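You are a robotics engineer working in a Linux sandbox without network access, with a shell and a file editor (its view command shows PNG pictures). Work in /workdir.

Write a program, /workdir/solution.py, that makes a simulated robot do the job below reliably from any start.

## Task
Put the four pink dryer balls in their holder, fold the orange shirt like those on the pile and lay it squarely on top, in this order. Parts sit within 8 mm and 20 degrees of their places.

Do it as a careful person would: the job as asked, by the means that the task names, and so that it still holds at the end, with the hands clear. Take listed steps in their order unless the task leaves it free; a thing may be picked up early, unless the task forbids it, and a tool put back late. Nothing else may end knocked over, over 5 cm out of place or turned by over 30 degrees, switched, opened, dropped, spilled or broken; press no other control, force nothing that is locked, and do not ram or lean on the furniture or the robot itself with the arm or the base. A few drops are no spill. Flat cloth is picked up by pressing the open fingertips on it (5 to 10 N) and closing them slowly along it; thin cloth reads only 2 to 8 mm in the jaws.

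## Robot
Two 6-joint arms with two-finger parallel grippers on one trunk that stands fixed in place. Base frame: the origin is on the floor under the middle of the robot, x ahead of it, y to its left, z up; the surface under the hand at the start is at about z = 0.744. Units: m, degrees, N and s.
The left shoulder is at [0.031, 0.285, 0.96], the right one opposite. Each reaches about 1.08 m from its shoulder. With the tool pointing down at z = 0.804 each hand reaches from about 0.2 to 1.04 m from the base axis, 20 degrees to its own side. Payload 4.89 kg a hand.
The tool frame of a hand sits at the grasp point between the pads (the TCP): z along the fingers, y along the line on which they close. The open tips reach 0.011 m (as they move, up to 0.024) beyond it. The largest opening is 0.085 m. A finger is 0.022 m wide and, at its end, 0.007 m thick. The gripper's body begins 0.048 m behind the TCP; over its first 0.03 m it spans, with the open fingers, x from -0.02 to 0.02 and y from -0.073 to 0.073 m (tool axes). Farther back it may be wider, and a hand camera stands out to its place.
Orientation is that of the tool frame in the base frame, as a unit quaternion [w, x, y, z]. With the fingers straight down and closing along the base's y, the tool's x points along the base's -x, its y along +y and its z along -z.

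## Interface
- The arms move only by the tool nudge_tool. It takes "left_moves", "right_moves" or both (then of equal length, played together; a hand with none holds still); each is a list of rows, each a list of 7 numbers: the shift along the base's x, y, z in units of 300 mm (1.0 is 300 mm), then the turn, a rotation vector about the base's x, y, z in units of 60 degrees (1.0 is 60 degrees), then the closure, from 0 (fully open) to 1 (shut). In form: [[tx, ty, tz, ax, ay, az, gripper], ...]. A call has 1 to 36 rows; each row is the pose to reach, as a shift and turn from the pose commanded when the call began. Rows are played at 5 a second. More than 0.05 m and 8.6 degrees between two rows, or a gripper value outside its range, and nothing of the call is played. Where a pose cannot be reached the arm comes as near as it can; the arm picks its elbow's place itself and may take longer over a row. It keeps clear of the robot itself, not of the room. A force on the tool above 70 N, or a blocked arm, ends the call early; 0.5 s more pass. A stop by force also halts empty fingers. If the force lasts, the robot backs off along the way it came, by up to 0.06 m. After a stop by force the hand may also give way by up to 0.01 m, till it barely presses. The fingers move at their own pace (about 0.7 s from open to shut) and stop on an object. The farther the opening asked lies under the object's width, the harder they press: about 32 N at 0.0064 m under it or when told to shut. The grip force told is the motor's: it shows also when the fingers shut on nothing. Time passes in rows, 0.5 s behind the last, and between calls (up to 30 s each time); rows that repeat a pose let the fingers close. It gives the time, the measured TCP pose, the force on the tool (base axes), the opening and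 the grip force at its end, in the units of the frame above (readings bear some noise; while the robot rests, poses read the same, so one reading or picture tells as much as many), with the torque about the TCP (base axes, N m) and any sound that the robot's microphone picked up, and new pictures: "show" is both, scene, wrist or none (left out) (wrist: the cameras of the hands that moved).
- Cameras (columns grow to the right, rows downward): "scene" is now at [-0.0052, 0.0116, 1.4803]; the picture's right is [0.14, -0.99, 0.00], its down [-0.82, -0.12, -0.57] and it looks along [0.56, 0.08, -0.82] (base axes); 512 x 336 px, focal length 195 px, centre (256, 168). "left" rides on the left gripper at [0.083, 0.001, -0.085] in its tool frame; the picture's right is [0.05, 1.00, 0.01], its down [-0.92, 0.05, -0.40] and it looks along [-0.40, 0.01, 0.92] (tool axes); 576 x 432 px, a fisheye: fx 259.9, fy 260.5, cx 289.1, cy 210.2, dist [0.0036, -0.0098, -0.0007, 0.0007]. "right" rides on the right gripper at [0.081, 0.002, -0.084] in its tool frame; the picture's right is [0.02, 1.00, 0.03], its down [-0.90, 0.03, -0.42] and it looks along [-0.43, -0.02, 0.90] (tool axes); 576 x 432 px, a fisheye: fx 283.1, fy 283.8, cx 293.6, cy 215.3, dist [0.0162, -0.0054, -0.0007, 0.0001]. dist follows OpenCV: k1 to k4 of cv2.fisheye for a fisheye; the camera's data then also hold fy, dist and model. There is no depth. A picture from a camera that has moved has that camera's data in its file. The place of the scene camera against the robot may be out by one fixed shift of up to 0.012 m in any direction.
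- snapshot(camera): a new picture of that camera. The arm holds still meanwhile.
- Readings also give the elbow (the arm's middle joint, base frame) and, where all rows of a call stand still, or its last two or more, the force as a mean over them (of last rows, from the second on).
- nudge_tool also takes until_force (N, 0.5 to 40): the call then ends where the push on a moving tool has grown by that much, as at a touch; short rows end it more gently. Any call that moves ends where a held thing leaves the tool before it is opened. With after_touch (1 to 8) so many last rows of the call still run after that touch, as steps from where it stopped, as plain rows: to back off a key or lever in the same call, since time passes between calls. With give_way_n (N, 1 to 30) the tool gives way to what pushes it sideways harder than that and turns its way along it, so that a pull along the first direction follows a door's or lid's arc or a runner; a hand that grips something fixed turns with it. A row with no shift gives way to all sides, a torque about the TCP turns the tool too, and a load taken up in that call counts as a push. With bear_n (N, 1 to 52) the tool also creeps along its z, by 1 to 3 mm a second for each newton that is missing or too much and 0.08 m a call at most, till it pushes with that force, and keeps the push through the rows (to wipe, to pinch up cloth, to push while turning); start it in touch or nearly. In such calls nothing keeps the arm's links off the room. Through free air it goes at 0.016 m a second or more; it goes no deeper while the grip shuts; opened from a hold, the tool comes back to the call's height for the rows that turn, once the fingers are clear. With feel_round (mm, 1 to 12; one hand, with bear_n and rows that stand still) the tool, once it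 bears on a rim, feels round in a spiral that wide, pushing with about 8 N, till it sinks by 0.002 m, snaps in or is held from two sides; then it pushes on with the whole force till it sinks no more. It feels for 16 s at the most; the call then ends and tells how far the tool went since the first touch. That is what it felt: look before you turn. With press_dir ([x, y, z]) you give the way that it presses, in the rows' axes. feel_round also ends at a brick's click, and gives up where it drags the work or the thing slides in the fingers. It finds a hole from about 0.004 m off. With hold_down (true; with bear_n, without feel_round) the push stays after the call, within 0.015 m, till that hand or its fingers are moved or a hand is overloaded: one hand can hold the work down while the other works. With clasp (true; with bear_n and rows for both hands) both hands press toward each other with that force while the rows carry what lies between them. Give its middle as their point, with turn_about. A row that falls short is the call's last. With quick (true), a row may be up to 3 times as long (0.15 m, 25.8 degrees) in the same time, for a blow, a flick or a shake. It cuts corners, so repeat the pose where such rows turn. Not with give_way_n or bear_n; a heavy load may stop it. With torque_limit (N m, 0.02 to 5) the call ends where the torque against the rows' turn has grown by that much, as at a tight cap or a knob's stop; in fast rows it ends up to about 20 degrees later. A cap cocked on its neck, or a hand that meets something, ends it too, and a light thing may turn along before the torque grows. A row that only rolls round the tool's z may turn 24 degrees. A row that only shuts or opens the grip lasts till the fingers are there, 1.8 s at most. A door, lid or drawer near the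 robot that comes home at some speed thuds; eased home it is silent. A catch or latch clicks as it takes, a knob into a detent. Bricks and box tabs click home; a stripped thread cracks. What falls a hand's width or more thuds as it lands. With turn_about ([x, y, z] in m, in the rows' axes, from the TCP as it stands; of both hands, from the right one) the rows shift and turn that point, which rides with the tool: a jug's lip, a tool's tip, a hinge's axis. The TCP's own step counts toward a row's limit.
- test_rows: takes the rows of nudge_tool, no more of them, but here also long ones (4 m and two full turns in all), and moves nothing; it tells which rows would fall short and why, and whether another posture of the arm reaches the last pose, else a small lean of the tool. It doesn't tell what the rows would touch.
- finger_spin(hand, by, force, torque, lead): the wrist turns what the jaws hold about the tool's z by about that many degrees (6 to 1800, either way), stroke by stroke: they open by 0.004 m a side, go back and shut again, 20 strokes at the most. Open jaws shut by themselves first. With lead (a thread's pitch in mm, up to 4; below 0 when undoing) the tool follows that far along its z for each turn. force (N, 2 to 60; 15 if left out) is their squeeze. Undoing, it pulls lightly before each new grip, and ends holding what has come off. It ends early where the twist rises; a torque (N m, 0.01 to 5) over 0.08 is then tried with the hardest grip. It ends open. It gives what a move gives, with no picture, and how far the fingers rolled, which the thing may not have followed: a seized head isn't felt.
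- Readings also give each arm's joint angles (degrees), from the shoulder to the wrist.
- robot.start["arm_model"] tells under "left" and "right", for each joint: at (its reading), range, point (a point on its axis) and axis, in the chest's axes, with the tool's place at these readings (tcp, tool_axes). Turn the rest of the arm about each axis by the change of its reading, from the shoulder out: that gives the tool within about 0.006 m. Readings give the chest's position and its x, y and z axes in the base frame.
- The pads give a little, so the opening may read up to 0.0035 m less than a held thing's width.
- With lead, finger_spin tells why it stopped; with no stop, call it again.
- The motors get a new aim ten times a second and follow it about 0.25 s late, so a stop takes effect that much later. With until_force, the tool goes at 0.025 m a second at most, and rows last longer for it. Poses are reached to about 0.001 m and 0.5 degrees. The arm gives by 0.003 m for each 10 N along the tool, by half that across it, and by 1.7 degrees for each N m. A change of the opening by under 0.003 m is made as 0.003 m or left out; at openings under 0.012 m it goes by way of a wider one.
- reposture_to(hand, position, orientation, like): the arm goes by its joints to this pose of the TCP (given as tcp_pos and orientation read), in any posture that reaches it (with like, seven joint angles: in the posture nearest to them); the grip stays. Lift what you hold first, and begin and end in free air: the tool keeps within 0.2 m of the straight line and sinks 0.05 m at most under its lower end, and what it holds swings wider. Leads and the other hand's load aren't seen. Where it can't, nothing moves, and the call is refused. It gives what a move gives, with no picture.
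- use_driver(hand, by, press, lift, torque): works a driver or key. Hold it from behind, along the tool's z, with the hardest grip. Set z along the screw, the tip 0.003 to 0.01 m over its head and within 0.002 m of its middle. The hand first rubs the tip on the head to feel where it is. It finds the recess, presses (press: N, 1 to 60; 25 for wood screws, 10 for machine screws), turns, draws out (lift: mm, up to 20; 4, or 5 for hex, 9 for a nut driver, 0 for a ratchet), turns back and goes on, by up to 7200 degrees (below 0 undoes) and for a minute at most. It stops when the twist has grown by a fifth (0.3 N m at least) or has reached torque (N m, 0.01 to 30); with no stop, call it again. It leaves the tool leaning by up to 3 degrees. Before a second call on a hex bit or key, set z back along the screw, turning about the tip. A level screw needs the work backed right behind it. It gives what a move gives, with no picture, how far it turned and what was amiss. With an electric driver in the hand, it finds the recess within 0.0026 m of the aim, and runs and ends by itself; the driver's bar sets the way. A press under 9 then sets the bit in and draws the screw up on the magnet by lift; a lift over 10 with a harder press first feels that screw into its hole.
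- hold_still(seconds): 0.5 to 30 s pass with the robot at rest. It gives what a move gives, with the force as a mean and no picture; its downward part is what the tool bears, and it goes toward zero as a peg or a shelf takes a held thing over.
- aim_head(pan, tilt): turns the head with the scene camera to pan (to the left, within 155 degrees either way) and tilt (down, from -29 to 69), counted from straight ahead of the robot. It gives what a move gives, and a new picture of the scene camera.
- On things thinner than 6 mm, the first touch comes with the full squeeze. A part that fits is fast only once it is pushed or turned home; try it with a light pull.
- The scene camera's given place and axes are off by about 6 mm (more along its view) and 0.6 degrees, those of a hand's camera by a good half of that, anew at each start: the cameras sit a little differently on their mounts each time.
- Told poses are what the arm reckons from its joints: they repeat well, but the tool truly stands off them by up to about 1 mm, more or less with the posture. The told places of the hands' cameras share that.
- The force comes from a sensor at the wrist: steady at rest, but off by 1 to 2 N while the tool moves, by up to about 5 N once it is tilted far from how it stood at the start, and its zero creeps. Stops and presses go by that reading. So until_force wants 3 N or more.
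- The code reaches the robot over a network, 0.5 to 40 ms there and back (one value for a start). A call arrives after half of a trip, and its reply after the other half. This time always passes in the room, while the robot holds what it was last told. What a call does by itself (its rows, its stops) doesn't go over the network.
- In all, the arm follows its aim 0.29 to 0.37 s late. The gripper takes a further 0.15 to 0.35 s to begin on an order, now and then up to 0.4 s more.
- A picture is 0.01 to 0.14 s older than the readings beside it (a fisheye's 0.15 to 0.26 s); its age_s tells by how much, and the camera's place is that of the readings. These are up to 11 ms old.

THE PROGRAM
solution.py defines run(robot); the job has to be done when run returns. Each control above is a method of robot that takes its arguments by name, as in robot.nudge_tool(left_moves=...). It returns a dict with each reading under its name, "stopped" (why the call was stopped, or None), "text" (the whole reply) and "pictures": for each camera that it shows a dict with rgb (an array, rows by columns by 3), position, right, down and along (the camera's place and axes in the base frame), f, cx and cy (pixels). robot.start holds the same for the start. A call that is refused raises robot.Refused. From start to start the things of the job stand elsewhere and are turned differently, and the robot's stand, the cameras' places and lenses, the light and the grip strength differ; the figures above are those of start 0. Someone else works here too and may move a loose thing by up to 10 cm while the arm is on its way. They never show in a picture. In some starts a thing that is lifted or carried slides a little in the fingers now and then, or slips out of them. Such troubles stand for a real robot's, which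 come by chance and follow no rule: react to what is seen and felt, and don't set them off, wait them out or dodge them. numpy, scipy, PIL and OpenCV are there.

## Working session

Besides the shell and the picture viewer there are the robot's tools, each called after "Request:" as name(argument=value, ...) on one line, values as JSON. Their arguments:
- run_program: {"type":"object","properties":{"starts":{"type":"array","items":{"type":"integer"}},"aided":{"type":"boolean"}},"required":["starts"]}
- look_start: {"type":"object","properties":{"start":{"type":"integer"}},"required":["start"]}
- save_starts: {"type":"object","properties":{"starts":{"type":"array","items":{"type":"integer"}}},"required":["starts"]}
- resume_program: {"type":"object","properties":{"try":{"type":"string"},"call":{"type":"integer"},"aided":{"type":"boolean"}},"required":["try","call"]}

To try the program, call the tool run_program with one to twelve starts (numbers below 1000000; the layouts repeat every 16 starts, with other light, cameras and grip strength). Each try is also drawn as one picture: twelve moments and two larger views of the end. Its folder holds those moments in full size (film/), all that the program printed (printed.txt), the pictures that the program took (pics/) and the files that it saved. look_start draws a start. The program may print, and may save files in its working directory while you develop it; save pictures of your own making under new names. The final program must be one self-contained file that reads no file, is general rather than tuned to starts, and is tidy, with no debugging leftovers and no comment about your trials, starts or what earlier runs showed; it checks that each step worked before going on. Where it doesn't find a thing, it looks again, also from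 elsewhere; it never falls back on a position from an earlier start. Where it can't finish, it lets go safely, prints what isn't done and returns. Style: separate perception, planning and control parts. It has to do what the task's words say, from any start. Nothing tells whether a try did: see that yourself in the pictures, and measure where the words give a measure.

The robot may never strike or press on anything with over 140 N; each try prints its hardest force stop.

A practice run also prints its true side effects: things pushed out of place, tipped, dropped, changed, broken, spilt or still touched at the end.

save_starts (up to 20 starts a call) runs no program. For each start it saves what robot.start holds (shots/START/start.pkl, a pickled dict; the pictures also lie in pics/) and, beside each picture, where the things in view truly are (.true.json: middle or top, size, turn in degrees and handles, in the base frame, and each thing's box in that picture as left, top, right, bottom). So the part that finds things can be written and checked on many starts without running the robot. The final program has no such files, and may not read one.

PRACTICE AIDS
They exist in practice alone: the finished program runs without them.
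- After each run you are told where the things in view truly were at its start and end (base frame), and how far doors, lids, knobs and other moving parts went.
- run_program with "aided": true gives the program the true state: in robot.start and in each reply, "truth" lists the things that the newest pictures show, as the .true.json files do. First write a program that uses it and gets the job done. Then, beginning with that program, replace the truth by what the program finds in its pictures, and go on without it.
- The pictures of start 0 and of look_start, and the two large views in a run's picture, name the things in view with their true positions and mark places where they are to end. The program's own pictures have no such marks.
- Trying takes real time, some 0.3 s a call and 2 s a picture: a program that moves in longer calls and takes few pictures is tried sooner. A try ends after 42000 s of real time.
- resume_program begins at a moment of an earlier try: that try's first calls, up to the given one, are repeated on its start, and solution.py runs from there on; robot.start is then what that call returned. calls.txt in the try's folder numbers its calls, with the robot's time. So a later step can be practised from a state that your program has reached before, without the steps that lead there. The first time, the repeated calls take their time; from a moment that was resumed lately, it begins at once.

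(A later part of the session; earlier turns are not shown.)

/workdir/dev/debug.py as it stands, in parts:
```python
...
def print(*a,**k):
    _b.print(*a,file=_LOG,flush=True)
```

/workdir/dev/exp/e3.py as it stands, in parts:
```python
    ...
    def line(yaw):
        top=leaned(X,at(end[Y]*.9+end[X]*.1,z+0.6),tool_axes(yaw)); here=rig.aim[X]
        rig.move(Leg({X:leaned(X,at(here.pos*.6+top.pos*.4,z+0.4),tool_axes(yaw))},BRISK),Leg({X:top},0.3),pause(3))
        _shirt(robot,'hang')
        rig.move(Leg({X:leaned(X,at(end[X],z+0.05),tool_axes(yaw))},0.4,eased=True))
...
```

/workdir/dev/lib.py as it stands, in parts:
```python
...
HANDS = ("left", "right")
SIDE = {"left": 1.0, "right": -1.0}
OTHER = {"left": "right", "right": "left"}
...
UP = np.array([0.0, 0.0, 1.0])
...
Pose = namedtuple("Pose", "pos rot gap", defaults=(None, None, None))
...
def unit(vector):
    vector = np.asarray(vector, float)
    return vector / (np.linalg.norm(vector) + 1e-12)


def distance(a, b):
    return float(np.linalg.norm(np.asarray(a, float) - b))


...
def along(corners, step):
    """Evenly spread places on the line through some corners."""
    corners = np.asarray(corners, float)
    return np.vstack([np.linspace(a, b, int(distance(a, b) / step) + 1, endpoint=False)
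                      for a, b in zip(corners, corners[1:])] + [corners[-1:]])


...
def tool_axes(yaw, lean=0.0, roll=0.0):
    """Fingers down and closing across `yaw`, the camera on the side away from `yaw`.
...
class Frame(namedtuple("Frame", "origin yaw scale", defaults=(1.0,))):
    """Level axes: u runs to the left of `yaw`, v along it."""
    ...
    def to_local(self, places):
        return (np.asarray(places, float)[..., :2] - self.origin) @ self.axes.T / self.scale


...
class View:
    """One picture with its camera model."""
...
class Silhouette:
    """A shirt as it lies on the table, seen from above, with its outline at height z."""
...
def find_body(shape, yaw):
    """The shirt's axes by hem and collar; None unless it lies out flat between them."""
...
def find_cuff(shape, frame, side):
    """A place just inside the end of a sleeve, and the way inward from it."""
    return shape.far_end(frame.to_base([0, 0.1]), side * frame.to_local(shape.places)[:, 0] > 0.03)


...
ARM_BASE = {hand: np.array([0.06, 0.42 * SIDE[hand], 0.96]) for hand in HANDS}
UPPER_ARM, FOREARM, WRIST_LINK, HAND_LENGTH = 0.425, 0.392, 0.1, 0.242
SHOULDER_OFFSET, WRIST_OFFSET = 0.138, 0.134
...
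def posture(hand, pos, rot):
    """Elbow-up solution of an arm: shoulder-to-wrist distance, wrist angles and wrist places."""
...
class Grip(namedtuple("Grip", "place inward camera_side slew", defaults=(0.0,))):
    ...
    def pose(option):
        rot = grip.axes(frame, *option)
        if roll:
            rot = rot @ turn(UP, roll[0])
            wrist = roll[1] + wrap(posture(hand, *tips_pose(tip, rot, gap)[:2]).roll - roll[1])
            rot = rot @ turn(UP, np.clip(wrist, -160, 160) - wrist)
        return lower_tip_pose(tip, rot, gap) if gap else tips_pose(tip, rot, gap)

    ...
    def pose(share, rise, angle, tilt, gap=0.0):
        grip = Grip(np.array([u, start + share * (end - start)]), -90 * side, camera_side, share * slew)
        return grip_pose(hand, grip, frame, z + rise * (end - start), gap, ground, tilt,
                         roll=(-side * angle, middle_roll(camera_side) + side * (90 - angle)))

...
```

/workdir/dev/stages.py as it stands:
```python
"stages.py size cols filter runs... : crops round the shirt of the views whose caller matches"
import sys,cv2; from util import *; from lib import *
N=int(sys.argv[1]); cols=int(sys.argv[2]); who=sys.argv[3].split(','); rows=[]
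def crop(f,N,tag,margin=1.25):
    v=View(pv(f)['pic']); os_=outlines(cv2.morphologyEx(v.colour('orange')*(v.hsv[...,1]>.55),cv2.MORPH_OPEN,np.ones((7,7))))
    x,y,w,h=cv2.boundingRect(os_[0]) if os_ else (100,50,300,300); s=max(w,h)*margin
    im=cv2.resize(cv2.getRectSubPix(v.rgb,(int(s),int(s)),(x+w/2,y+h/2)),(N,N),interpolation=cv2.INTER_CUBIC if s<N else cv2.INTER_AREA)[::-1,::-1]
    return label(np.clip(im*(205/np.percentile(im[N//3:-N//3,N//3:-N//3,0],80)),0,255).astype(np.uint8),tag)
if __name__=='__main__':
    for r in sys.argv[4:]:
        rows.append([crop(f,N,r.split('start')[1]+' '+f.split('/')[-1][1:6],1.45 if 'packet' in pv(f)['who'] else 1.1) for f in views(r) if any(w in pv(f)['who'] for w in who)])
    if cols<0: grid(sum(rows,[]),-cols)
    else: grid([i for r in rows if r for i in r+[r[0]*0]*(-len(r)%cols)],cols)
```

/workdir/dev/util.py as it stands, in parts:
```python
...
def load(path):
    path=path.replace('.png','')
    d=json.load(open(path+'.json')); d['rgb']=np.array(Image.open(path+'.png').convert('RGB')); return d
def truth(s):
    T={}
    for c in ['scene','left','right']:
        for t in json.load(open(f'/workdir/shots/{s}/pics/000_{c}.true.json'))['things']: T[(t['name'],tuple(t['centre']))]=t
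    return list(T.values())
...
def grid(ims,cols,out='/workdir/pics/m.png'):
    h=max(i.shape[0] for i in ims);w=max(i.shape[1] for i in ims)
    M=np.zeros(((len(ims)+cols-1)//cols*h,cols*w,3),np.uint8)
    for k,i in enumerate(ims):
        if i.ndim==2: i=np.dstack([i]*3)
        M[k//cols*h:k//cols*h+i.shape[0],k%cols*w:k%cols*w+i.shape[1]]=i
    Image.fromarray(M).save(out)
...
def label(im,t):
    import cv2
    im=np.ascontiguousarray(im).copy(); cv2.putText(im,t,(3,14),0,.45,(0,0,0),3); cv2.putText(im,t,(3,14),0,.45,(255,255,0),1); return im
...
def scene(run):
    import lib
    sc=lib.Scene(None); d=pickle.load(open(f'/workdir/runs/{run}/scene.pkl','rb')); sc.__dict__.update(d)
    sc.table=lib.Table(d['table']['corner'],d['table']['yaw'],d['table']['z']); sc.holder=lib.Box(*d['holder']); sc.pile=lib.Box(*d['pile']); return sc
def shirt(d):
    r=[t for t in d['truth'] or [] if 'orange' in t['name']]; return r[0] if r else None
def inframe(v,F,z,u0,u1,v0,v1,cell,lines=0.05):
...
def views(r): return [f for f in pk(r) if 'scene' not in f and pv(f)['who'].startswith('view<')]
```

Request:
run_program(starts=[0,2,3,6], aided=true)

```text
start 0: the program ran to its end; ended at 595 s after 2277 calls; force stops 0; side effects: none; picture: runs/013_start0/film.png
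truly, at the start (base frame, m): ball holder middle [0.684, -0.283, 0.757], turned -80.0 degrees; dryer ball middle [0.582, -0.088, 0.768], turned -127.0 degrees; dryer ball middle [0.403, -0.247, 0.768], turned 171.0 degrees; dryer ball middle [0.496, 0.024, 0.768], turned -160.0 degrees; dryer ball middle [0.658, -0.06, 0.768], turned -97.0 degrees; orange toddler shirt middle [0.428, 0.218, 0.768], its own corners (two of the hem, then the upper outer ends) [[0.349, 0.179, 0.746], [0.334, 0.252, 0.747], [0.42, 0.305, 0.747], [0.494, 0.202, 0.745]], the middle of its top edge [0.468, 0.296, 0.76], 20% lying open; folded toddler shirt middle [0.486, -0.468, 0.804]; folded toddler shirt middle [0.491, -0.464, 0.78]; folded toddler shirt middle [0.482, -0.465, 0.756]
truly, at the end (base frame, m): ball holder middle [0.684, -0.283, 0.757], turned -80.0 degrees; dryer ball middle [0.582, -0.088, 0.768], turned -127.0 degrees; dryer ball middle [0.403, -0.247, 0.768], turned 171.0 degrees; dryer ball middle [0.496, 0.024, 0.768], turned -160.0 degrees; dryer ball middle [0.658, -0.06, 0.768], turned -97.0 degrees; orange toddler shirt middle [0.428, 0.218, 0.768], its own corners (two of the hem, then the upper outer ends) [[0.349, 0.179, 0.746], [0.334, 0.252, 0.747], [0.42, 0.305, 0.747], [0.494, 0.202, 0.745]], the middle of its top edge [0.468, 0.296, 0.76], 20% lying open; folded toddler shirt middle [0.486, -0.468, 0.804]; folded toddler shirt middle [0.491, -0.464, 0.78]; folded toddler shirt middle [0.482, -0.465, 0.756]

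start 2: the program ran to its end; ended at 641 s after 1726 calls; force stops 0; side effects: none; picture: runs/013_start2/film.png
truly, at the start (base frame, m): ball holder middle [0.86, -0.274, 0.749], turned -161.0 degrees; dryer ball middle [0.685, 0.015, 0.761], turned -179.0 degrees; dryer ball middle [0.662, -0.165, 0.761], turned -22.0 degrees; dryer ball middle [0.843, -0.018, 0.761], turned -44.0 degrees; dryer ball middle [0.54, -0.084, 0.761], turned 67.0 degrees; orange toddler shirt middle [0.598, 0.26, 0.759], its own corners (two of the hem, then the upper outer ends) [[0.54, 0.194, 0.737], [0.498, 0.256, 0.738], [0.558, 0.337, 0.738], [0.665, 0.27, 0.737]], the middle of its top edge [0.606, 0.348, 0.751], 20% lying open; folded toddler shirt middle [0.634, -0.407, 0.795]; folded toddler shirt middle [0.635, -0.401, 0.771]; folded toddler shirt middle [0.629, -0.408, 0.747]
truly, at the end (base frame, m): ball holder middle [0.86, -0.274, 0.749], turned -161.0 degrees; dryer ball middle [0.685, 0.015, 0.761], turned -179.0 degrees; dryer ball middle [0.662, -0.165, 0.761], turned -22.0 degrees; dryer ball middle [0.843, -0.018, 0.761], turned -44.0 degrees; dryer ball middle [0.54, -0.084, 0.761], turned 67.0 degrees; orange toddler shirt middle [0.598, 0.26, 0.759], its own corners (two of the hem, then the upper outer ends) [[0.54, 0.194, 0.737], [0.498, 0.256, 0.738], [0.558, 0.337, 0.738], [0.665, 0.27, 0.737]], the middle of its top edge [0.606, 0.348, 0.751], 20% lying open

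start 3: the program ran to its end; ended at 608 s after 2199 calls; force stops 0; side effects: none; picture: runs/013_start3/film.png
truly, at the start (base frame, m): ball holder middle [0.83, -0.195, 0.745], turned 117.0 degrees; dryer ball middle [0.606, 0.072, 0.757], turned 41.0 degrees; dryer ball middle [0.518, 0.143, 0.757], turned -152.0 degrees; dryer ball middle [0.754, -0.04, 0.757], turned 53.0 degrees; dryer ball middle [0.46, -0.062, 0.757], turned -132.0 degrees; orange toddler shirt middle [0.44, 0.441, 0.755], its own corners (two of the hem, then the upper outer ends) [[0.357, 0.41, 0.734], [0.349, 0.484, 0.735], [0.441, 0.528, 0.734], [0.503, 0.418, 0.733]], the middle of its top edge [0.488, 0.514, 0.747], 20% lying open; folded toddler shirt middle [0.558, -0.23, 0.792]; folded toddler shirt middle [0.564, -0.228, 0.767]; folded toddler shirt middle [0.555, -0.226, 0.744]
truly, at the end (base frame, m): ball holder middle [0.83, -0.195, 0.745], turned 117.0 degrees; dryer ball middle [0.606, 0.072, 0.757], turned 41.0 degrees; dryer ball middle [0.518, 0.143, 0.757], turned -152.0 degrees; dryer ball middle [0.754, -0.04, 0.757], turned 53.0 degrees; dryer ball middle [0.46, -0.062, 0.757], turned -132.0 degrees; orange toddler shirt middle [0.44, 0.441, 0.755], its own corners (two of the hem, then the upper outer ends) [[0.357, 0.41, 0.734], [0.349, 0.484, 0.735], [0.441, 0.528, 0.734], [0.503, 0.418, 0.733]], the middle of its top edge [0.488, 0.514, 0.747], 20% lying open; folded toddler shirt middle [0.558, -0.23, 0.792]; folded toddler shirt middle [0.564, -0.228, 0.767]; folded toddler shirt middle [0.555, -0.226, 0.744]

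start 6: the program ran to its end; ended at 641 s after 1740 calls; force stops 0; side effects: none; picture: runs/013_start6/film.png
truly, at the start (base frame, m): ball holder middle [0.731, -0.234, 0.751], turned -97.0 degrees; dryer ball middle [0.556, -0.113, 0.762], turned 97.0 degrees; dryer ball middle [0.586, -0.024, 0.762], turned 163.0 degrees; dryer ball middle [0.488, -0.012, 0.762], turned -6.0 degrees; dryer ball middle [0.347, -0.155, 0.762], turned -15.0 degrees; orange toddler shirt middle [0.373, 0.31, 0.762], its own corners (two of the hem, then the upper outer ends) [[0.292, 0.274, 0.741], [0.28, 0.348, 0.742], [0.369, 0.397, 0.741], [0.438, 0.29, 0.74]], the middle of its top edge [0.417, 0.385, 0.755], 20% lying open; folded toddler shirt middle [0.394, -0.337, 0.799]; folded toddler shirt middle [0.393, -0.331, 0.774]; folded toddler shirt middle [0.39, -0.339, 0.751]
truly, at the end (base frame, m): ball holder middle [0.731, -0.234, 0.751], turned -97.0 degrees; dryer ball middle [0.556, -0.113, 0.762], turned 97.0 degrees; dryer ball middle [0.586, -0.024, 0.762], turned 163.0 degrees; dryer ball middle [0.488, -0.012, 0.762], turned -6.0 degrees; dryer ball middle [0.347, -0.155, 0.762], turned -15.0 degrees; orange toddler shirt middle [0.373, 0.31, 0.762], its own corners (two of the hem, then the upper outer ends) [[0.292, 0.274, 0.741], [0.28, 0.348, 0.742], [0.369, 0.397, 0.741], [0.438, 0.29, 0.74]], the middle of its top edge [0.417, 0.385, 0.755], 20% lying open; folded toddler shirt middle [0.394, -0.337, 0.799]; folded toddler shirt middle [0.393, -0.331, 0.774]; folded toddler shirt middle [0.39, -0.339, 0.751]
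```

```bash
cd /workdir/dev; cat > c1.py <<'E'
import collections; from util import *; from lib import *
D=sum((pv(f'/workdir/runs/013_start{s}/data.pkl') for s in(0,2,3,6)),[]); T=sum((pv(f'/workdir/runs/013_start{s}/tests.pkl') for s in(0,2,3,6)),[])
if __name__=='__main__':
    print(len(D),len(T))
    print(collections.Counter(tuple(sorted(set(re.findall(r'row \d+: ([a-z\' ]+\d?)|(blocked[^;]*)',' '.join(d[2]))))) for d in D).most_common(8))
    print(collections.Counter(tuple(sorted(set(re.findall(r'row \d+: ([a-z\' ]+\d?)',t[2])))) for t in T).most_common(8))
    print([t[2] for t in T if 'body' in t[2]][:2]); print(T[0][2][:200])
E
python3 c1.py | cut -c1-1100
```

```text
267 7121
[((), 205), ((('the arm would meet the other arm', ''),), 36), ((("the arm would meet the robot's body", ''),), 17), ((('', 'blocked (arm near the other arm)'),), 9)]
[((), 6277), (("the arm would meet the robot's body",), 431), (('the arm would meet the other arm',), 402), (('joint 6',), 9), (("the arm can't take that pose from this posture",), 2)]
["right hand would fall short: row 30 (row 30: the arm would meet the robot's body; short by 0.025 m and 2.0 degrees; no clear posture reaches the last pose from here; it does with the tool turned by [-14.0, 2.0, -3.0] degrees about the base axes)", "left hand would fall short: row 28, 29, 30 (row 28: the arm would meet the robot's body; short by 0.005 m and 0.0 degrees; no clear posture reaches the last pose from here)"]
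right hand would fall short: row 30 (row 30: the arm would meet the robot's body; short by 0.025 m and 2.0 degrees; no clear posture reaches the last pose from here; it does with the tool turned by [-
```

```bash
cd /workdir/dev; cat > c2.py <<'E'
from c1 import *
from scipy.spatial.transform import Slerp
home={h:Pose(np.array([.55,.3*SIDE[h],1.12]),tool_axes(0),0.0) for h in HANDS}
N='base shj upper elbow fore w1 w2 w3 palm cam fing'.split()
def caps(hand,pose):
    arm,base=posture(hand,pose.pos,pose.rot),ARM_BASE[hand]; i=arm.inner
    fe=arm.wrist-WRIST_OFFSET*i; chord=unit(fe-base)
    out=np.clip((arm.stretch**2+UPPER_ARM**2-FOREARM**2)/(2*abs(arm.stretch)),0,UPPER_ARM)
    el=base+out*chord+np.sqrt(UPPER_ARM**2-out**2)*unit(UP-chord[2]*chord); z=pose.rot[:,2]; L=unit(arm.knuckle-arm.wrist)
    H=lambda *p:pose.pos+pose.rot@np.array(p)
    return [(base-.16*UP,base+.02*UP),(base+.038*i,base+.158*i),(base+.138*i,el+.138*i),(el+.027*i,el+.147*i),(el+.007*i,fe+.007*i),(fe-.006*i,fe+.127*i),(arm.wrist-.01*L,arm.wrist+.11*L),(arm.knuckle-.02*z,arm.knuckle+.1*z),(H(0,0,-.14),H(0,0,-.07)),(H(.04,0,-.1),H(.08,0,-.1)),(H(0,0,-.07),H(0,0,.01))]
def dm(A,B):
    t=np.linspace(0,1,25)[:,None]; P=np.vstack([a+t*(b-a) for a,b in A]); Q=np.vstack([a+t*(b-a) for a,b in B])
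    return cdist(P,Q).reshape(len(A),25,len(B),25).min((1,3))
def boundary():
    S=[]
    for h,rows,txt in T:
        m=re.search(r"\(row (\d+): the arm would meet the (\w+)[^;]*; short by ([\d.]+) m",txt)
        if not m:
            if 'short' not in txt: S.append(('free',{**home,h:Pose(*rows[-1])},h))
            continue
        k=int(m[1])-1; a,b=Pose(*rows[k-1]),Pose(*rows[k]); f=1-float(m[3])/distance(a.pos,b.pos)
        S.append((m[2]+'_bad',{**home,h:b},h)); S.append(('free',{**home,h:a},h))
    for P,J,txt in D:
        txt=' '.join(txt); P={h:Pose(*p) for h,p in P.items()}
        S.append(('blocked' if 'blocked' in txt else 'other' if 'other arm' in txt else 'robot' if 'body' in txt else 'free',P,txt.split(' ')[0]))
    return S
if __name__=='__main__':
    S=boundary(); R=[]
    for k,P,h in S:
        C={g:caps(g,P[g]) for g in HANDS}; h=h if h in HANDS else min(HANDS,key=lambda g:posture(g,*P[g][:2]).stretch)
        R.append((k,dm(C[h],C[OTHER[h]]),dm(C[h],C[h]),np.array(C[h]),h,{g:tuple(p) for g,p in P.items()}))
    pickle.dump(R,open('c2.pkl','wb'))
E
python3 c2.py; cat > c3.py <<'E'
from c2 import *
R=pv('c2.pkl'); r0=np.array([.06,.06,.05,.055,.038,.04,.04,.04,.04,.02,.02])
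def cl(d,r): m=d-r[:,None]-r; i=np.unravel_index(m.argmin(),m.shape); return m.min(),tuple(sorted((N[i[0]],N[i[1]])))
if __name__=='__main__':
  for k in('other','blocked','other_bad','free'):
    G=collections.defaultdict(list)
    for x in R:
        if x[0]==k: c,p=cl(x[1],r0); G[p].append(c)
    print(k,{'-'.join(p):(len(v),*(np.percentile(v,[0,2] if k=='free' else [0,50,100])*1000).round().astype(int).tolist()) for p,v in G.items() if min(v)<.08})
E
python3 c3.py | tr -d "'" 
```

```text
other {w2-w2: (4, 1, 7, 18), elbow-w2: (6, 21, 37, 48), upper-w3: (15, 0, 46, 58), elbow-w3: (7, 19, 38, 57), cam-upper: (2, 15, 26, 37), cam-elbow: (1, 32, 32, 32), upper-w2: (1, 39, 39, 39)}
blocked {upper-w3: (2, 21, 53, 85), elbow-w3: (5, 70, 93, 116), fing-fing: (2, 79, 80, 82)}
other_bad {cam-upper: (61, -21, 7, 44), upper-w3: (99, -25, 5, 48), upper-w2: (59, -30, -1, 44), cam-elbow: (8, 22, 31, 44), elbow-w2: (23, -2, 16, 42), elbow-w3: (48, 4, 26, 51), cam-shj: (55, -16, 8, 24), shj-w2: (16, -20, 6, 22), w2-w3: (6, -10, -3, 14), w2-w2: (4, -9, -2, 4), shj-w3: (10, -13, 1, 22), palm-shj: (5, 12, 29, 41), fing-shj: (1, 19, 19, 19), cam-w3: (2, -4, 3, 10), palm-upper: (1, 16, 16, 16), elbow-palm: (1, 40, 40, 40), fore-w3: (2, 12, 20, 28), cam-w1: (1, 21, 21, 21)}
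free {shj-w3: (247, 5, 19), cam-upper: (436, -4, 4), shj-w2: (158, 1, 12), cam-shj: (655, 3, 14), w2-w2: (126, 2, 6), palm-upper: (35, 37, 38), upper-w2: (195, -7, -2), upper-w3: (387, 0, 3), elbow-w3: (289, 19, 30), fing-shj: (437, 19, 39), palm-shj: (185, 31, 40), fing-upper: (237, 27, 33), w2-w3: (171, 5, 13), cam-elbow: (142, 26, 44), elbow-w2: (166, 12, 17), fore-w3: (15, 23, 24), cam-w3: (61, 10, 14), palm-w2: (27, 57, 69), fing-w3: (30, 38, 40), cam-w1: (4, 26, 26), cam-w2: (23, 18, 19), fore-w2: (5, 37, 39), fing-fing: (59, 64, 68), fing-w1: (11, 54, 54), base-cam: (3, 49, 50), w1-w2: (4, 57, 58), cam-cam: (8, 45, 45), palm-palm: (25, 46, 54), cam-palm: (8, 39, 40)}
```

```bash
cd /workdir/dev; cat > c4.py <<'E'
from c3 import *
for i,(P,J,txt) in enumerate(D):
    if 'blocked' in ' '.join(txt):
        P={h:Pose(*p) for h,p in P.items()}; d=dm(caps('left',P['left']),caps('right',P['right']))-r0[:,None]-r0
        o=np.argsort(d,axis=None)[:3]
        print(i,txt[0][11:32],'| prev:',' '.join(D[i-1][2])[70:115],[(N[k//11],N[k%11],round(float(d.flat[k]),3)) for k in o],[round(J[h][4]) for h in HANDS],[round(J[h][5]) for h in HANDS], [round(float(posture(h,*P[h][:2]).swing)) for h in HANDS])
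E
python3 c4.py | tr -d "'"
```

```text
34 row 16 (left hand): t | prev:  [(w3, upper, 0.085), (w2, upper, 0.09), (w3, elbow, 0.097)] [129, 77] [123, 86] [33, 4]
99 row 13 (left hand): t | prev:  [(w3, elbow, 0.093), (w3, upper, 0.098), (w2, upper, 0.109)] [117, 69] [114, 68] [24, 22]
107 row 14 (left hand): t | prev:  [(elbow, w3, 0.083), (upper, w3, 0.093), (elbow, w2, 0.094)] [76, 120] [99, 98] [9, -8]
112 row 17 (left hand): t | prev:  [(w3, elbow, 0.093), (fing, palm, 0.101), (w3, upper, 0.102)] [171, 81] [112, 109] [22, -19]
115 row 35 (left hand): t | prev:  [(w3, upper, 0.021), (w2, upper, 0.036), (w3, elbow, 0.081)] [105, 71] [136, 71] [46, 19]
166 row 12 (left hand): t | prev:  [(w3, elbow, 0.116), (w3, upper, 0.126), (w2, elbow, 0.129)] [121, 84] [118, 80] [28, 10]
175 row 19 (left hand): t | prev:  [(fing, fing, 0.079), (elbow, w3, 0.09), (elbow, w2, 0.101)] [62, 134] [79, 105] [-11, -15]
208 row 15 (left hand): t | prev:  [(fing, fing, 0.082), (elbow, w3, 0.087), (elbow, w2, 0.093)] [55, 122] [75, 113] [-15, -23]
262 row 16 (left hand): t | prev:  [(elbow, w3, 0.07), (upper, w3, 0.078), (elbow, w2, 0.084)] [76, 112] [79, 126] [-11, -36]
```

```bash
cd /workdir/dev; cat > c5.py <<'E'
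from c3 import *
import matplotlib; matplotlib.use('Agg')
E
python3 c5.py 2>&1 | tail -1; cat > c5.py <<'E'
from c3 import *
import cv2
# where the knuckle's back end lies in the frame of the other arm's upper arm
ims=[np.full((420,560,3),255,np.uint8) for _ in range(2)]
for k,do,ds,C,h,P in sorted(R,key=lambda x:x[0]!='free'):
    if k.startswith('robot'): continue
    c,p=cl(do,r0)
    if not(set(p)&{'upper','elbow','shj'} and set(p)&{'w3','w2'}) : continue
    m=do-r0[:,None]-r0; i,j=np.unravel_index(m.argmin(),m.shape); g=h if i<j else OTHER[h]
    A=caps(g,Pose(*P[g])); B=caps(OTHER[g],Pose(*P[OTHER[g]])); a,b=A[2]; e1=unit(b-a); e2=unit(A[1][1]-A[1][0]); e3=np.cross(e1,e2)*SIDE[g]
    t=np.linspace(0,1,25)[:,None]; s=B[max(i,j)]; Q=s[0]+t*(s[1]-s[0]); s=A[min(i,j)]; q=Q[cdist(Q,s[0]+t*(s[1]-s[0])).min(1).argmin()]-a
    col={'free':(0,180,0),'other':(0,0,255),'other_bad':(255,0,0),'blocked':(0,0,0)}[k]
    cv2.circle(ims[0],(int(40+q@e1*800),int(410-np.hypot(q@e2,q@e3)*1600)),2,col,-1)
    if q@e1>.22: cv2.circle(ims[1],(int(280+q@e3*1600),int(360-q@e2*1600)),2,col,-1)
for k in range(5): cv2.line(ims[0],(0,410-80*k),(560,410-80*k),(200,200,200)); cv2.circle(ims[1],(280,360),80*k,(200,200,200))
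for x in(0,.425): cv2.line(ims[0],(int(40+x*800),0),(int(40+x*800),420),(200,200,200))
grid(ims,2)
E
python3 c5.py
```

```text
ModuleNotFoundError: No module named 'matplotlib'
```

View /workdir/pics/m.png

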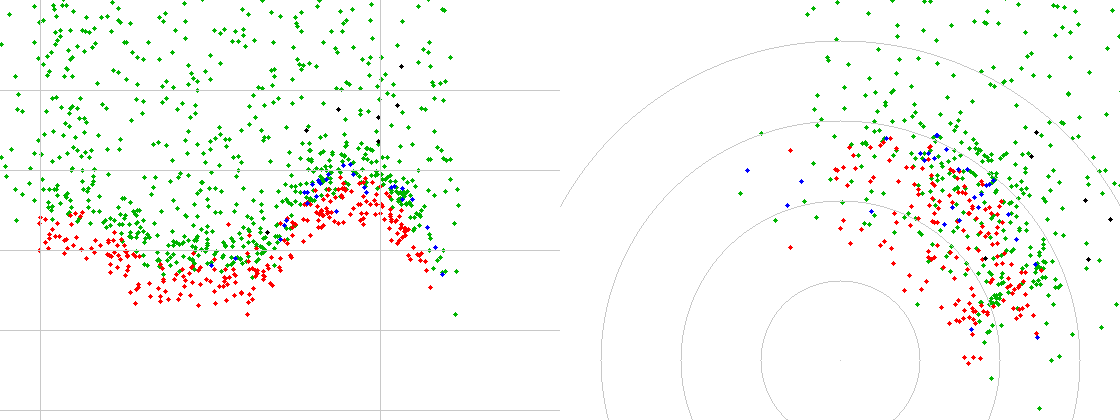

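```bash
cd /workdir/dev; cat > c6.py <<'E'
from c3 import *
import cv2
def spheres(hand,pose):
    arm, base = posture(hand, pose.pos, pose.rot), ARM_BASE[hand]
    forearm_end = arm.wrist - WRIST_OFFSET * arm.inner
    chord = unit(forearm_end - base)
    out = np.clip((arm.stretch ** 2 + UPPER_ARM ** 2 - FOREARM ** 2) / (2 * abs(arm.stretch)), 0, UPPER_ARM)
    rising = out * chord + np.sqrt(UPPER_ARM ** 2 - out ** 2) * unit(UP - chord[2] * chord)
    shoulder = base + SHOULDER_OFFSET * arm.inner
    palm, camera, heel = pose.pos + np.array([(0, 0, -0.085), (0.07, 0, -0.1), (0,0,-.262)]) @ pose.rot.T
    parts=[('base',[base-.16*UP,base],.065),('sh',[shoulder+.06*rising],.083),('up',[shoulder,shoulder+rising],.05),('el',[shoulder+.91*rising],.112),('el2',[base+rising],.075),('fore',[base+rising,forearm_end,arm.wrist],.048),
           ('w',[arm.wrist,arm.knuckle],.045),('w3',[heel,palm],.042),('palm',[palm],.06),('cam',[camera],.036),('tip',[pose.pos],.03)]
    return [(n,along(c,.02),r) for n,c,r in parts]
def best(A,B): return min((cdist(p,q).min()-r-s,a,b) for a,p,r in A for b,q,s in B)
G=collections.defaultdict(list); ims=[np.full((400,560,3),255,np.uint8) for _ in range(2)]
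for k,do,ds,C,h,P in sorted(R,key=lambda x:x[0]!='free'):
    A,B=(spheres(g,Pose(*P[g])) for g in(h,OTHER[h]))
    if not k.startswith('robot'): c,a,b=best(A,B); G[k,'X'+'-'.join(sorted((a,b)))].append(c)
    if k.startswith(('robot','free')):
        c,a,b=best(A[:4],A[6:]); G[k,a+'-'+b].append(c)
        if c>.03:
            d,q=min(((q[0]-r,tuple(q)) for n,p,r in A[5:] for q in p if abs(q[1])<.4),default=(9,0))
            if d<.3:
                col=(0,180,0) if k=='free' else (255,0,0)
                cv2.circle(ims[0],(int(280-q[1]*650),int(390-d*1200)),2,col,-1); cv2.circle(ims[1],(int(20+d*1200),int(390-(q[2]-.7)*450)),2,col,-1)
for k in('other','other_bad','robot','robot_bad','free'):
    print(k,' '.join(f"{p}:{len(v)}:{(min(v) if k=='free' else max(v))*1000:.0f}" +(f"/{np.median(v)*1000:.0f}" if k[:3]=='rob' else '') for (kk,p),v in sorted(G.items()) if kk==k and (k!='free' or min(v)<.02)))
grid(ims,2)
E
python3 c6.py
```

```text
other Xcam-el:4:-18 Xcam-up:1:7 Xel-fore:3:-19 Xel-w:2:-5 Xel-w3:20:-0 Xfore-w:1:9 Xfore-w3:3:15 Xup-w3:2:3
other_bad Xcam-el:32:-21 Xcam-fore:1:2 Xcam-sh:74:5 Xcam-up:9:-5 Xcam-w3:2:-6 Xel-fore:23:-10 Xel-palm:2:-26 Xel-w:38:-9 Xel-w3:95:1 Xfore-sh:3:-0 Xfore-up:5:-10 Xfore-w:2:8 Xfore-w3:8:11 Xpalm-sh:10:2 Xpalm-up:2:1 Xsh-w:33:3 Xsh-w3:20:6 Xup-w:5:-12 Xup-w3:38:4
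robot sh-cam:17:89/36
robot_bad base-cam:2:109/59 base-palm:2:160/95 base-tip:18:184/42 el-cam:1:216/216 el-palm:1:94/94 el-w:63:263/221 el-w3:17:212/162 sh-cam:108:201/-2 sh-palm:51:194/13 sh-tip:87:163/-2 sh-w:69:202/106 up-tip:3:62/-13 up-w:2:211/211 up-w3:7:98/70
free Xbase-cam:4:15 Xcam-el:498:-38 Xcam-fore:7:10 Xcam-palm:22:9 Xcam-sh:693:-15 Xcam-up:69:-10 Xcam-w:3:10 Xcam-w3:56:-3 Xel-fore:123:-28 Xel-palm:225:-15 Xel-tip:92:-26 Xel-w:214:-20 Xel-w3:658:-26 Xfore-sh:26:-5 Xfore-up:10:-13 Xfore-w:25:-5 Xfore-w3:94:-4 Xpalm-palm:55:11 Xpalm-sh:252:0 Xsh-tip:355:-4 Xsh-w:138:-7 Xsh-w3:237:2 Xup-w:16:-9 Xup-w3:86:-2 base-cam:40:16 base-tip:223:15 el-tip:240:18 sh-cam:806:-14 sh-palm:233:-2 sh-tip:942:-11 sh-w:1588:15 up-tip:115:-9
```

View /workdir/pics/m.png

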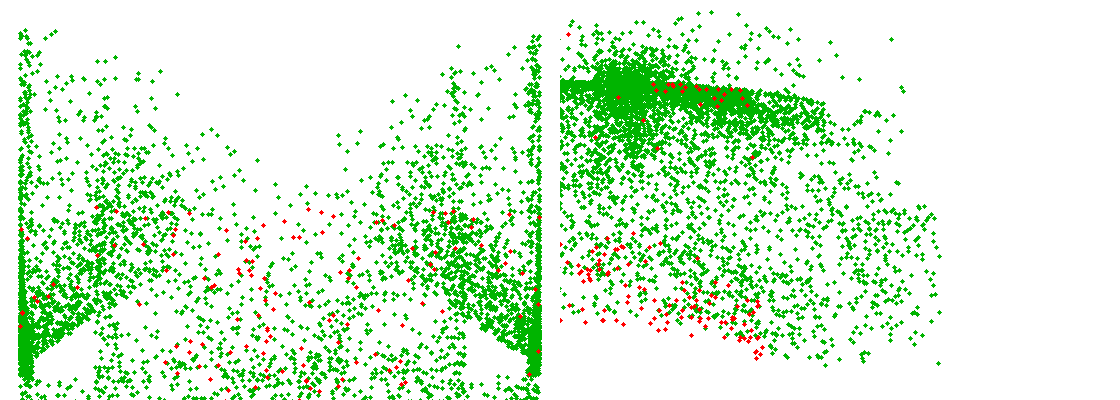

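```bash
cd /workdir/dev; cat > c7.py <<'E'
from c3 import *
for k,do,ds,C,h,P in R:
    if k=='robot':
        p=Pose(*P[h]); a=posture(h,*p[:2]); print(h[0],p.pos.round(2),np.round(a[:4],2), 'cam-fore %.3f cam-w1 %.3f'%(ds[9,4],ds[9,5]))
E
python3 c7.py
```

```text
l [0.33 0.44 1.03] [  0.3   79.32 -26.    34.62] cam-fore 0.212 cam-w1 0.154
r [ 0.33 -0.42  1.02] [  0.29  79.5   26.05 -33.63] cam-fore 0.212 cam-w1 0.154
r [ 0.32 -0.45  1.03] [  0.31  75.34  25.46 -38.97] cam-fore 0.210 cam-w1 0.156
l [0.33 0.45 1.03] [  0.3   76.99 -26.06  37.75] cam-fore 0.211 cam-w1 0.156
l [0.35 0.34 1.03] [  0.29  88.97 -26.96  19.97] cam-fore 0.219 cam-w1 0.149
r [ 0.34 -0.35  1.05] [  0.31  86.29  26.39 -20.99] cam-fore 0.217 cam-w1 0.149
r [ 0.32 -0.46  1.02] [  0.3   74.53  25.33 -32.89] cam-fore 0.211 cam-w1 0.153
r [ 0.32 -0.46  1.02] [  0.29  74.78  25.31 -40.92] cam-fore 0.210 cam-w1 0.157
r [ 0.32 -0.46  1.02] [  0.29  74.74  25.3  -40.98] cam-fore 0.210 cam-w1 0.157
r [ 0.32 -0.46  1.02] [  0.29  75.43  24.97 -40.02] cam-fore 0.209 cam-w1 0.157
r [ 0.32 -0.46  1.02] [  0.29  75.15  25.09 -40.33] cam-fore 0.209 cam-w1 0.157
r [ 0.32 -0.46  1.02] [  0.29  74.95  25.15 -40.53] cam-fore 0.210 cam-w1 0.157
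r [ 0.32 -0.46  1.02] [  0.29  75.08  25.07 -40.44] cam-fore 0.209 cam-w1 0.157
r [ 0.32 -0.46  1.02] [  0.29  74.95  25.15 -40.53] cam-fore 0.210 cam-w1 0.157
r [ 0.32 -0.46  1.02] [  0.29  75.01  25.15 -40.48] cam-fore 0.210 cam-w1 0.157
r [ 0.34 -0.39  1.02] [  0.29  86.53  25.36 -24.75] cam-fore 0.214 cam-w1 0.150
r [ 0.34 -0.38  1.07] [  0.34  79.26  26.05 -24.76] cam-fore 0.215 cam-w1 0.150
```

```bash
cd /workdir/dev; sed -n '1,14p' c6.py > c8.py; cat >> c8.py <<'E'
X=[];Y=[]
for k,do,ds,C,h,P in R:
    if not k.startswith(('robot','free')): continue
    A=spheres(h,Pose(*P[h]))
    if k!='free' and best(A[:4],A[6:])[0]<.012: continue
    S=np.vstack([np.c_[p*[1,SIDE[h],1],np.full(len(p),r)] for n,p,r in A[2:]]); X.append(np.resize(S,(90,4))); Y.append(k!='free')
X=np.array(X,np.float32);Y=np.array(Y); print(X.shape,Y.sum())
def clr(b): # capsule: x, y half length, z0, z1, r
    return (np.sqrt((X[...,0]-b[0])**2+np.maximum(np.abs(X[...,1])-b[1],0)**2+(X[...,2]-np.clip(X[...,2],b[2],b[3]))**2)-X[...,3]).min(1)-b[4]
B=np.array([[0,0,.5,.8,.16],[0,.15,.8,.9,.08],[-.05,0,1.0,1.3,.05],[-.03,0,1.42,1.5,.09]]); C=np.array([clr(b) for b in B])
def loss(C): c=C.min(0); return 8*np.minimum(np.maximum(c[Y],0),.1).sum()+np.maximum(-c[~Y],0).sum()
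rng=np.random.default_rng(0); L=loss(C)
for it in range(5000):
    i=rng.integers(4); b=B[i]+rng.normal(0,rng.choice([.004,.02]),5)*(rng.random(5)<.6); b[1]=abs(b[1]); C2=C.copy(); C2[i]=clr(b); l=loss(C2)
    if l<L: L,C=l,C2; B[i]=b
print(B.round(3),L,np.percentile(C.min(0)[Y],[50,90,97,100]).round(3),np.percentile(C.min(0)[~Y],[0,1,3,10]).round(3),np.bincount(C.argmin(0)[Y]))
E
time python3 c8.py
```

```text
(7590, 90, 4) 275
[[ 0.125  0.587  0.543  0.772  0.04 ]
 [-0.046  0.243  0.759  0.91   0.035]
 [-0.08   0.006  0.96   1.28   0.022]
 [-0.148  0.113  1.506  1.557  0.14 ]] 8.961626606879523 [-0.013  0.003  0.034  0.111] [-0.047 -0.012 -0.002  0.001] [151  11 103  10]
real	0m29.953s
user	0m29.926s
sys	0m0.156s
```

```bash
cd /workdir/dev; cat > fin.py <<'E'
"fin.py batch : true corners of the shirt and of the pile's top shirt in the pile's axes, mm"
import sys,os,glob; from util import *; from lib import *
for r in sorted(glob.glob(f'/workdir/runs/{sys.argv[1]}_*')):
    r=os.path.basename(r); sc=scene(r); fs=[f for f in views(r) if 'packet' in pv(f)['who']]
    if not fs: continue
    d=pv(fs[-1]); t=shirt(d); F=Frame(sc.pile.centre,sc.pile.yaw)
    if distance(t['centre'][:2],F.origin)>.1: continue
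    p=max([t for t in truth(int(r.split('start')[1])%16) if 'folded' in t['name']],key=lambda t:t['centre'][2])
    o=lambda C:sorted((F.to_local(np.array(C))*1000).round().astype(int).tolist(),key=yaw_of)
    print(r[9:],o(t['corners']),'neck',o([t['neck']])[0],'pile',o(p['corners']))
E
python3 fin.py 012 | tr -d ' '; python3 - <<'E'
import pickle; a=pickle.load(open('/workdir/runs/013_start0/arm.pkl','rb'))['left']; print([j['range'] for j in a['joints']] if 'joints' in a else str(a)[:900])
E
```

```text
17[[-76,-75],[74,-61],[40,84],[-69,60]]neck[-9,68]pile[[-76,-90],[82,-88],[86,85],[-98,86]]
20[[-87,-93],[84,-91],[88,99],[-90,87]]neck[-16,46]pile[[-71,-87],[88,-86],[93,87],[-91,88]]
22[[-86,-77],[86,-79],[73,76],[-70,93]]neck[-7,68]pile[[-69,-88],[90,-85],[93,88],[-91,88]]
23[[-83,-86],[80,-93],[90,80],[-85,84]]neck[-3,62]pile[[-67,-89],[91,-87],[95,86],[-89,87]]
24[[-87,-90],[88,-79],[77,74],[-84,86]]neck[-10,64]pile[[-69,-93],[89,-89],[92,84],[-93,82]]
26[[-87,-92],[96,-90],[74,82],[-81,82]]neck[25,59]pile[[-70,-88],[89,-87],[93,86],[-91,87]]
27[[-79,-73],[70,-84],[83,83],[-82,85]]neck[-1,71]pile[[-63,-91],[95,-89],[100,84],[-84,85]]
29[[-88,-85],[87,-84],[72,83],[-80,87]]neck[-9,65]pile[[-68,-87],[90,-84],[93,89],[-91,89]]
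{'at': [12.33, 5.15, 0.0, 102.67, 107.86, 89.94, 12.35], 'range': [[-170.0, 170.0], [-95.0, 112.0], [0.0, 0.0], [2.0, 164.0], [-66.0, 273.0], [-170.0, 170.0], [-175.0, 175.0]], 'point': [[0.06, 0.42, 0.0], [0.0305, 0.2852, 0.0], [0.0305, 0.2852, 0.0], [0.0958, 0.405, 0.4233], [0.4604, 0.3253, 0.3033], [0.4333, 0.2012, 0.3033], [0.531, 0.1798, 0.2033]], 'axis': [[0.0, 0.0, -1.0], [0.2136, 0.9769, 0.0], [0.0, 0.0, 0.0], [0.2136, 0.9769, 0.0], [-0.2136, -0.9769, 0.0], [0.9769, -0.2136, 0.0006], [-0.0004, 0.0011, 1.0]], 'slides': [False, False, False, False, False, False, False], 'tcp': [0.531, 0.1796, 0.0613], 'tool_axes': [[-1.0, -0.0004, -0.0004], [-0.0004, 1.0, -0.0011], [0.0004, -0.0011, -1.0]]}
```

```bash
cd /workdir/dev; python3 stages.py 200 -7 _flat_shirt,_lay_by_cuffs,_find_shirt 012_start31 012_start28; python3 -c "
from PIL import Image; i=Image.open('/workdir/pics/m.png'); print(i.size)"; cd ../runs;  grep -E '^\[|Begin' 012_start31/log.txt | sed -n "/^\[126\]/,/^\[139\]/p" | sed 's/dt=.*real=[0-9]*//; s/<[a-z_<]* / /; s/ F\[[^]]*\]//g' | cut -c1-110 | awk 'NR<3||NR>7'; grep -h plan_fold_frame 012_*/log.txt | uniq | cut -c22-48 | tr '\n' ' '
```

```text
(1400, 800)
[126] view rows=6q  l:[0.532,0.257,1.072] g85.2 r:[0.42,-0.58,1.036] g85.2 
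[128] _grab_heap rows=4q  l:[0.542,0.268,0.916] g85.2 r:[0.42,-0.58,1.036] g85.2 
[136] _take_lowest_point rows=6q  l:[0.658,0.253,0.922] g85.2 
[138] pinch rows=16q  l:[0.568,0.243,0.762] g6.3 r:[0.42,-0.58,1.036] g85.2 
[139] _hang rows=15q  l:[0.591,0.172,1.562] g6.0 r:[0.42,-0.58,1.036] g85.2 
((0.674,0.154),-24.000,1.00 ((0.743,-0.234),0.000,1.000 ((0.752,0.151),-21.000,1.00 ((0.787,0.118),-15.500,1.00 ((0.667,0.190),-30.500,1.00 ((0.688,0.188),-31.000,1.00 ((0.679,0.013),-4.500,1.000 ((0.693,0.127),-25.000,1.00 ((0.748,0.081),-22.500,1.00 ((0.726,0.210),-8.000,1.000 ((0.684,0.060),-10.000,1.00 ((0.708,0.369),-34.000,1.00 
```

View /workdir/pics/m.png

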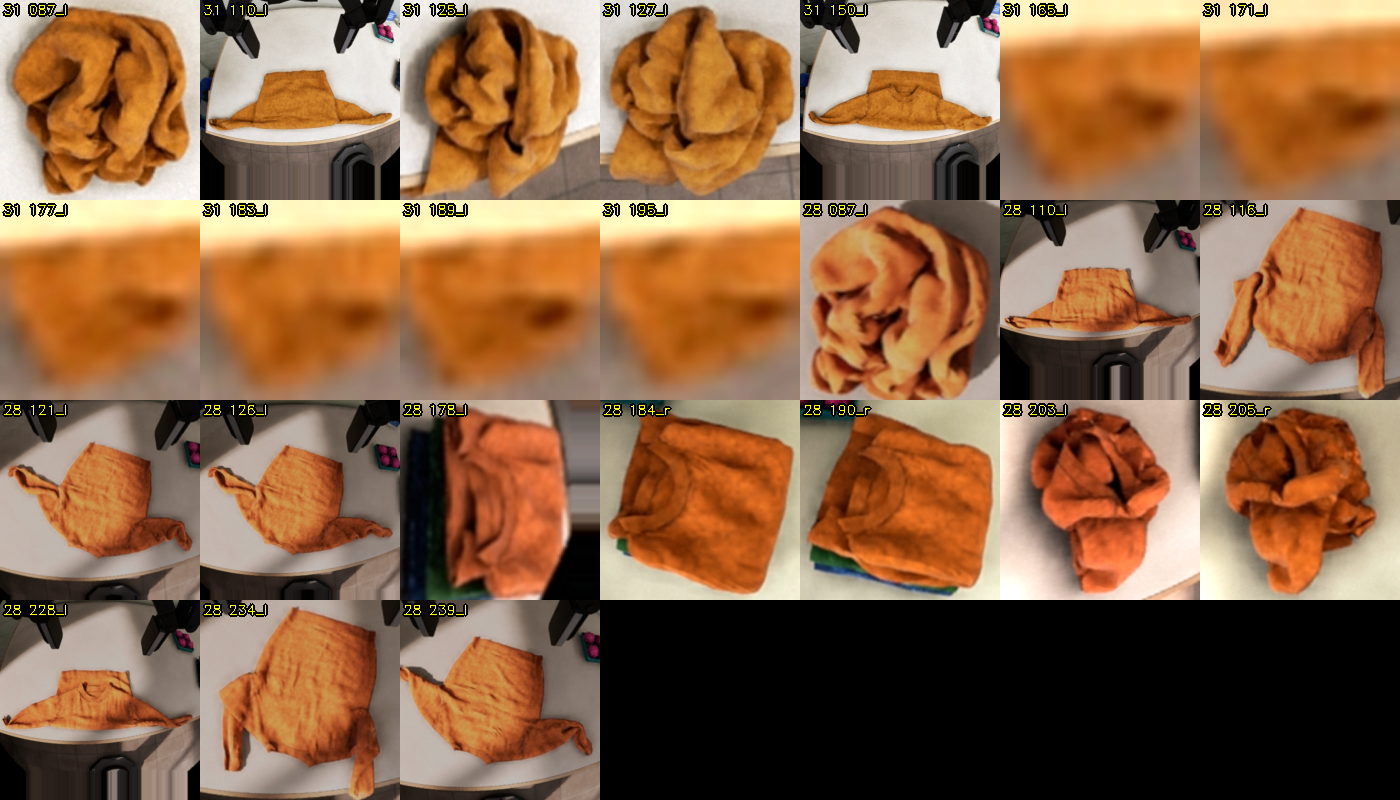

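```bash
cd /workdir/dev; cat > sl.py <<'E'
import os,cv2,sys; from util import *; from lib import *
def samples(pre):
    out=[]
    for r in sorted(os.listdir('/workdir/runs')):
        if not r.startswith(pre) or not os.path.exists(f'/workdir/runs/{r}/scene.pkl'): continue
        sc=scene(r)
        for f in views(r):
            d=pv(f)
            if 'silhouette' not in d['who']: continue
            v=View(d['pic']); sh=Silhouette(v,sc.table,v.pos[:2],sc.z+.004); F=find_body(sh,sc.table.yaw-15)
            if F is None: continue
            for s in(1,-1):
                if F.to_local(find_cuff(sh,F,s)[0])[1]<-.15: out.append((r,f,tuple(F),s))
    return out
def get(x):
    r,f,F,s=x; sc=scene(r); v=View(pv(f)['pic']); F=Frame(*F); return sc,Silhouette(v,sc.table,F.origin,sc.z+.004),F,s
def crop(x,tag):
    sc,sh,F,s=get(x); im,px=inframe(sh.view,F,sc.z+.008,*sorted((s*.07,s*.23)),-.21,.01,.0018,0)
    return label(im[:,::-1] if s<0 else im,tag)
if __name__=='__main__':
    S=samples(tuple(sys.argv[1:])); pickle.dump(S,open('sl.pkl','wb')); print(len(S))
    grid([crop(x,f'{i} {x[0][9:]}{"LR"[x[3]<0]}') for i,x in enumerate(S)],16)
E
python3 sl.py 011 012
```

```text
66
```

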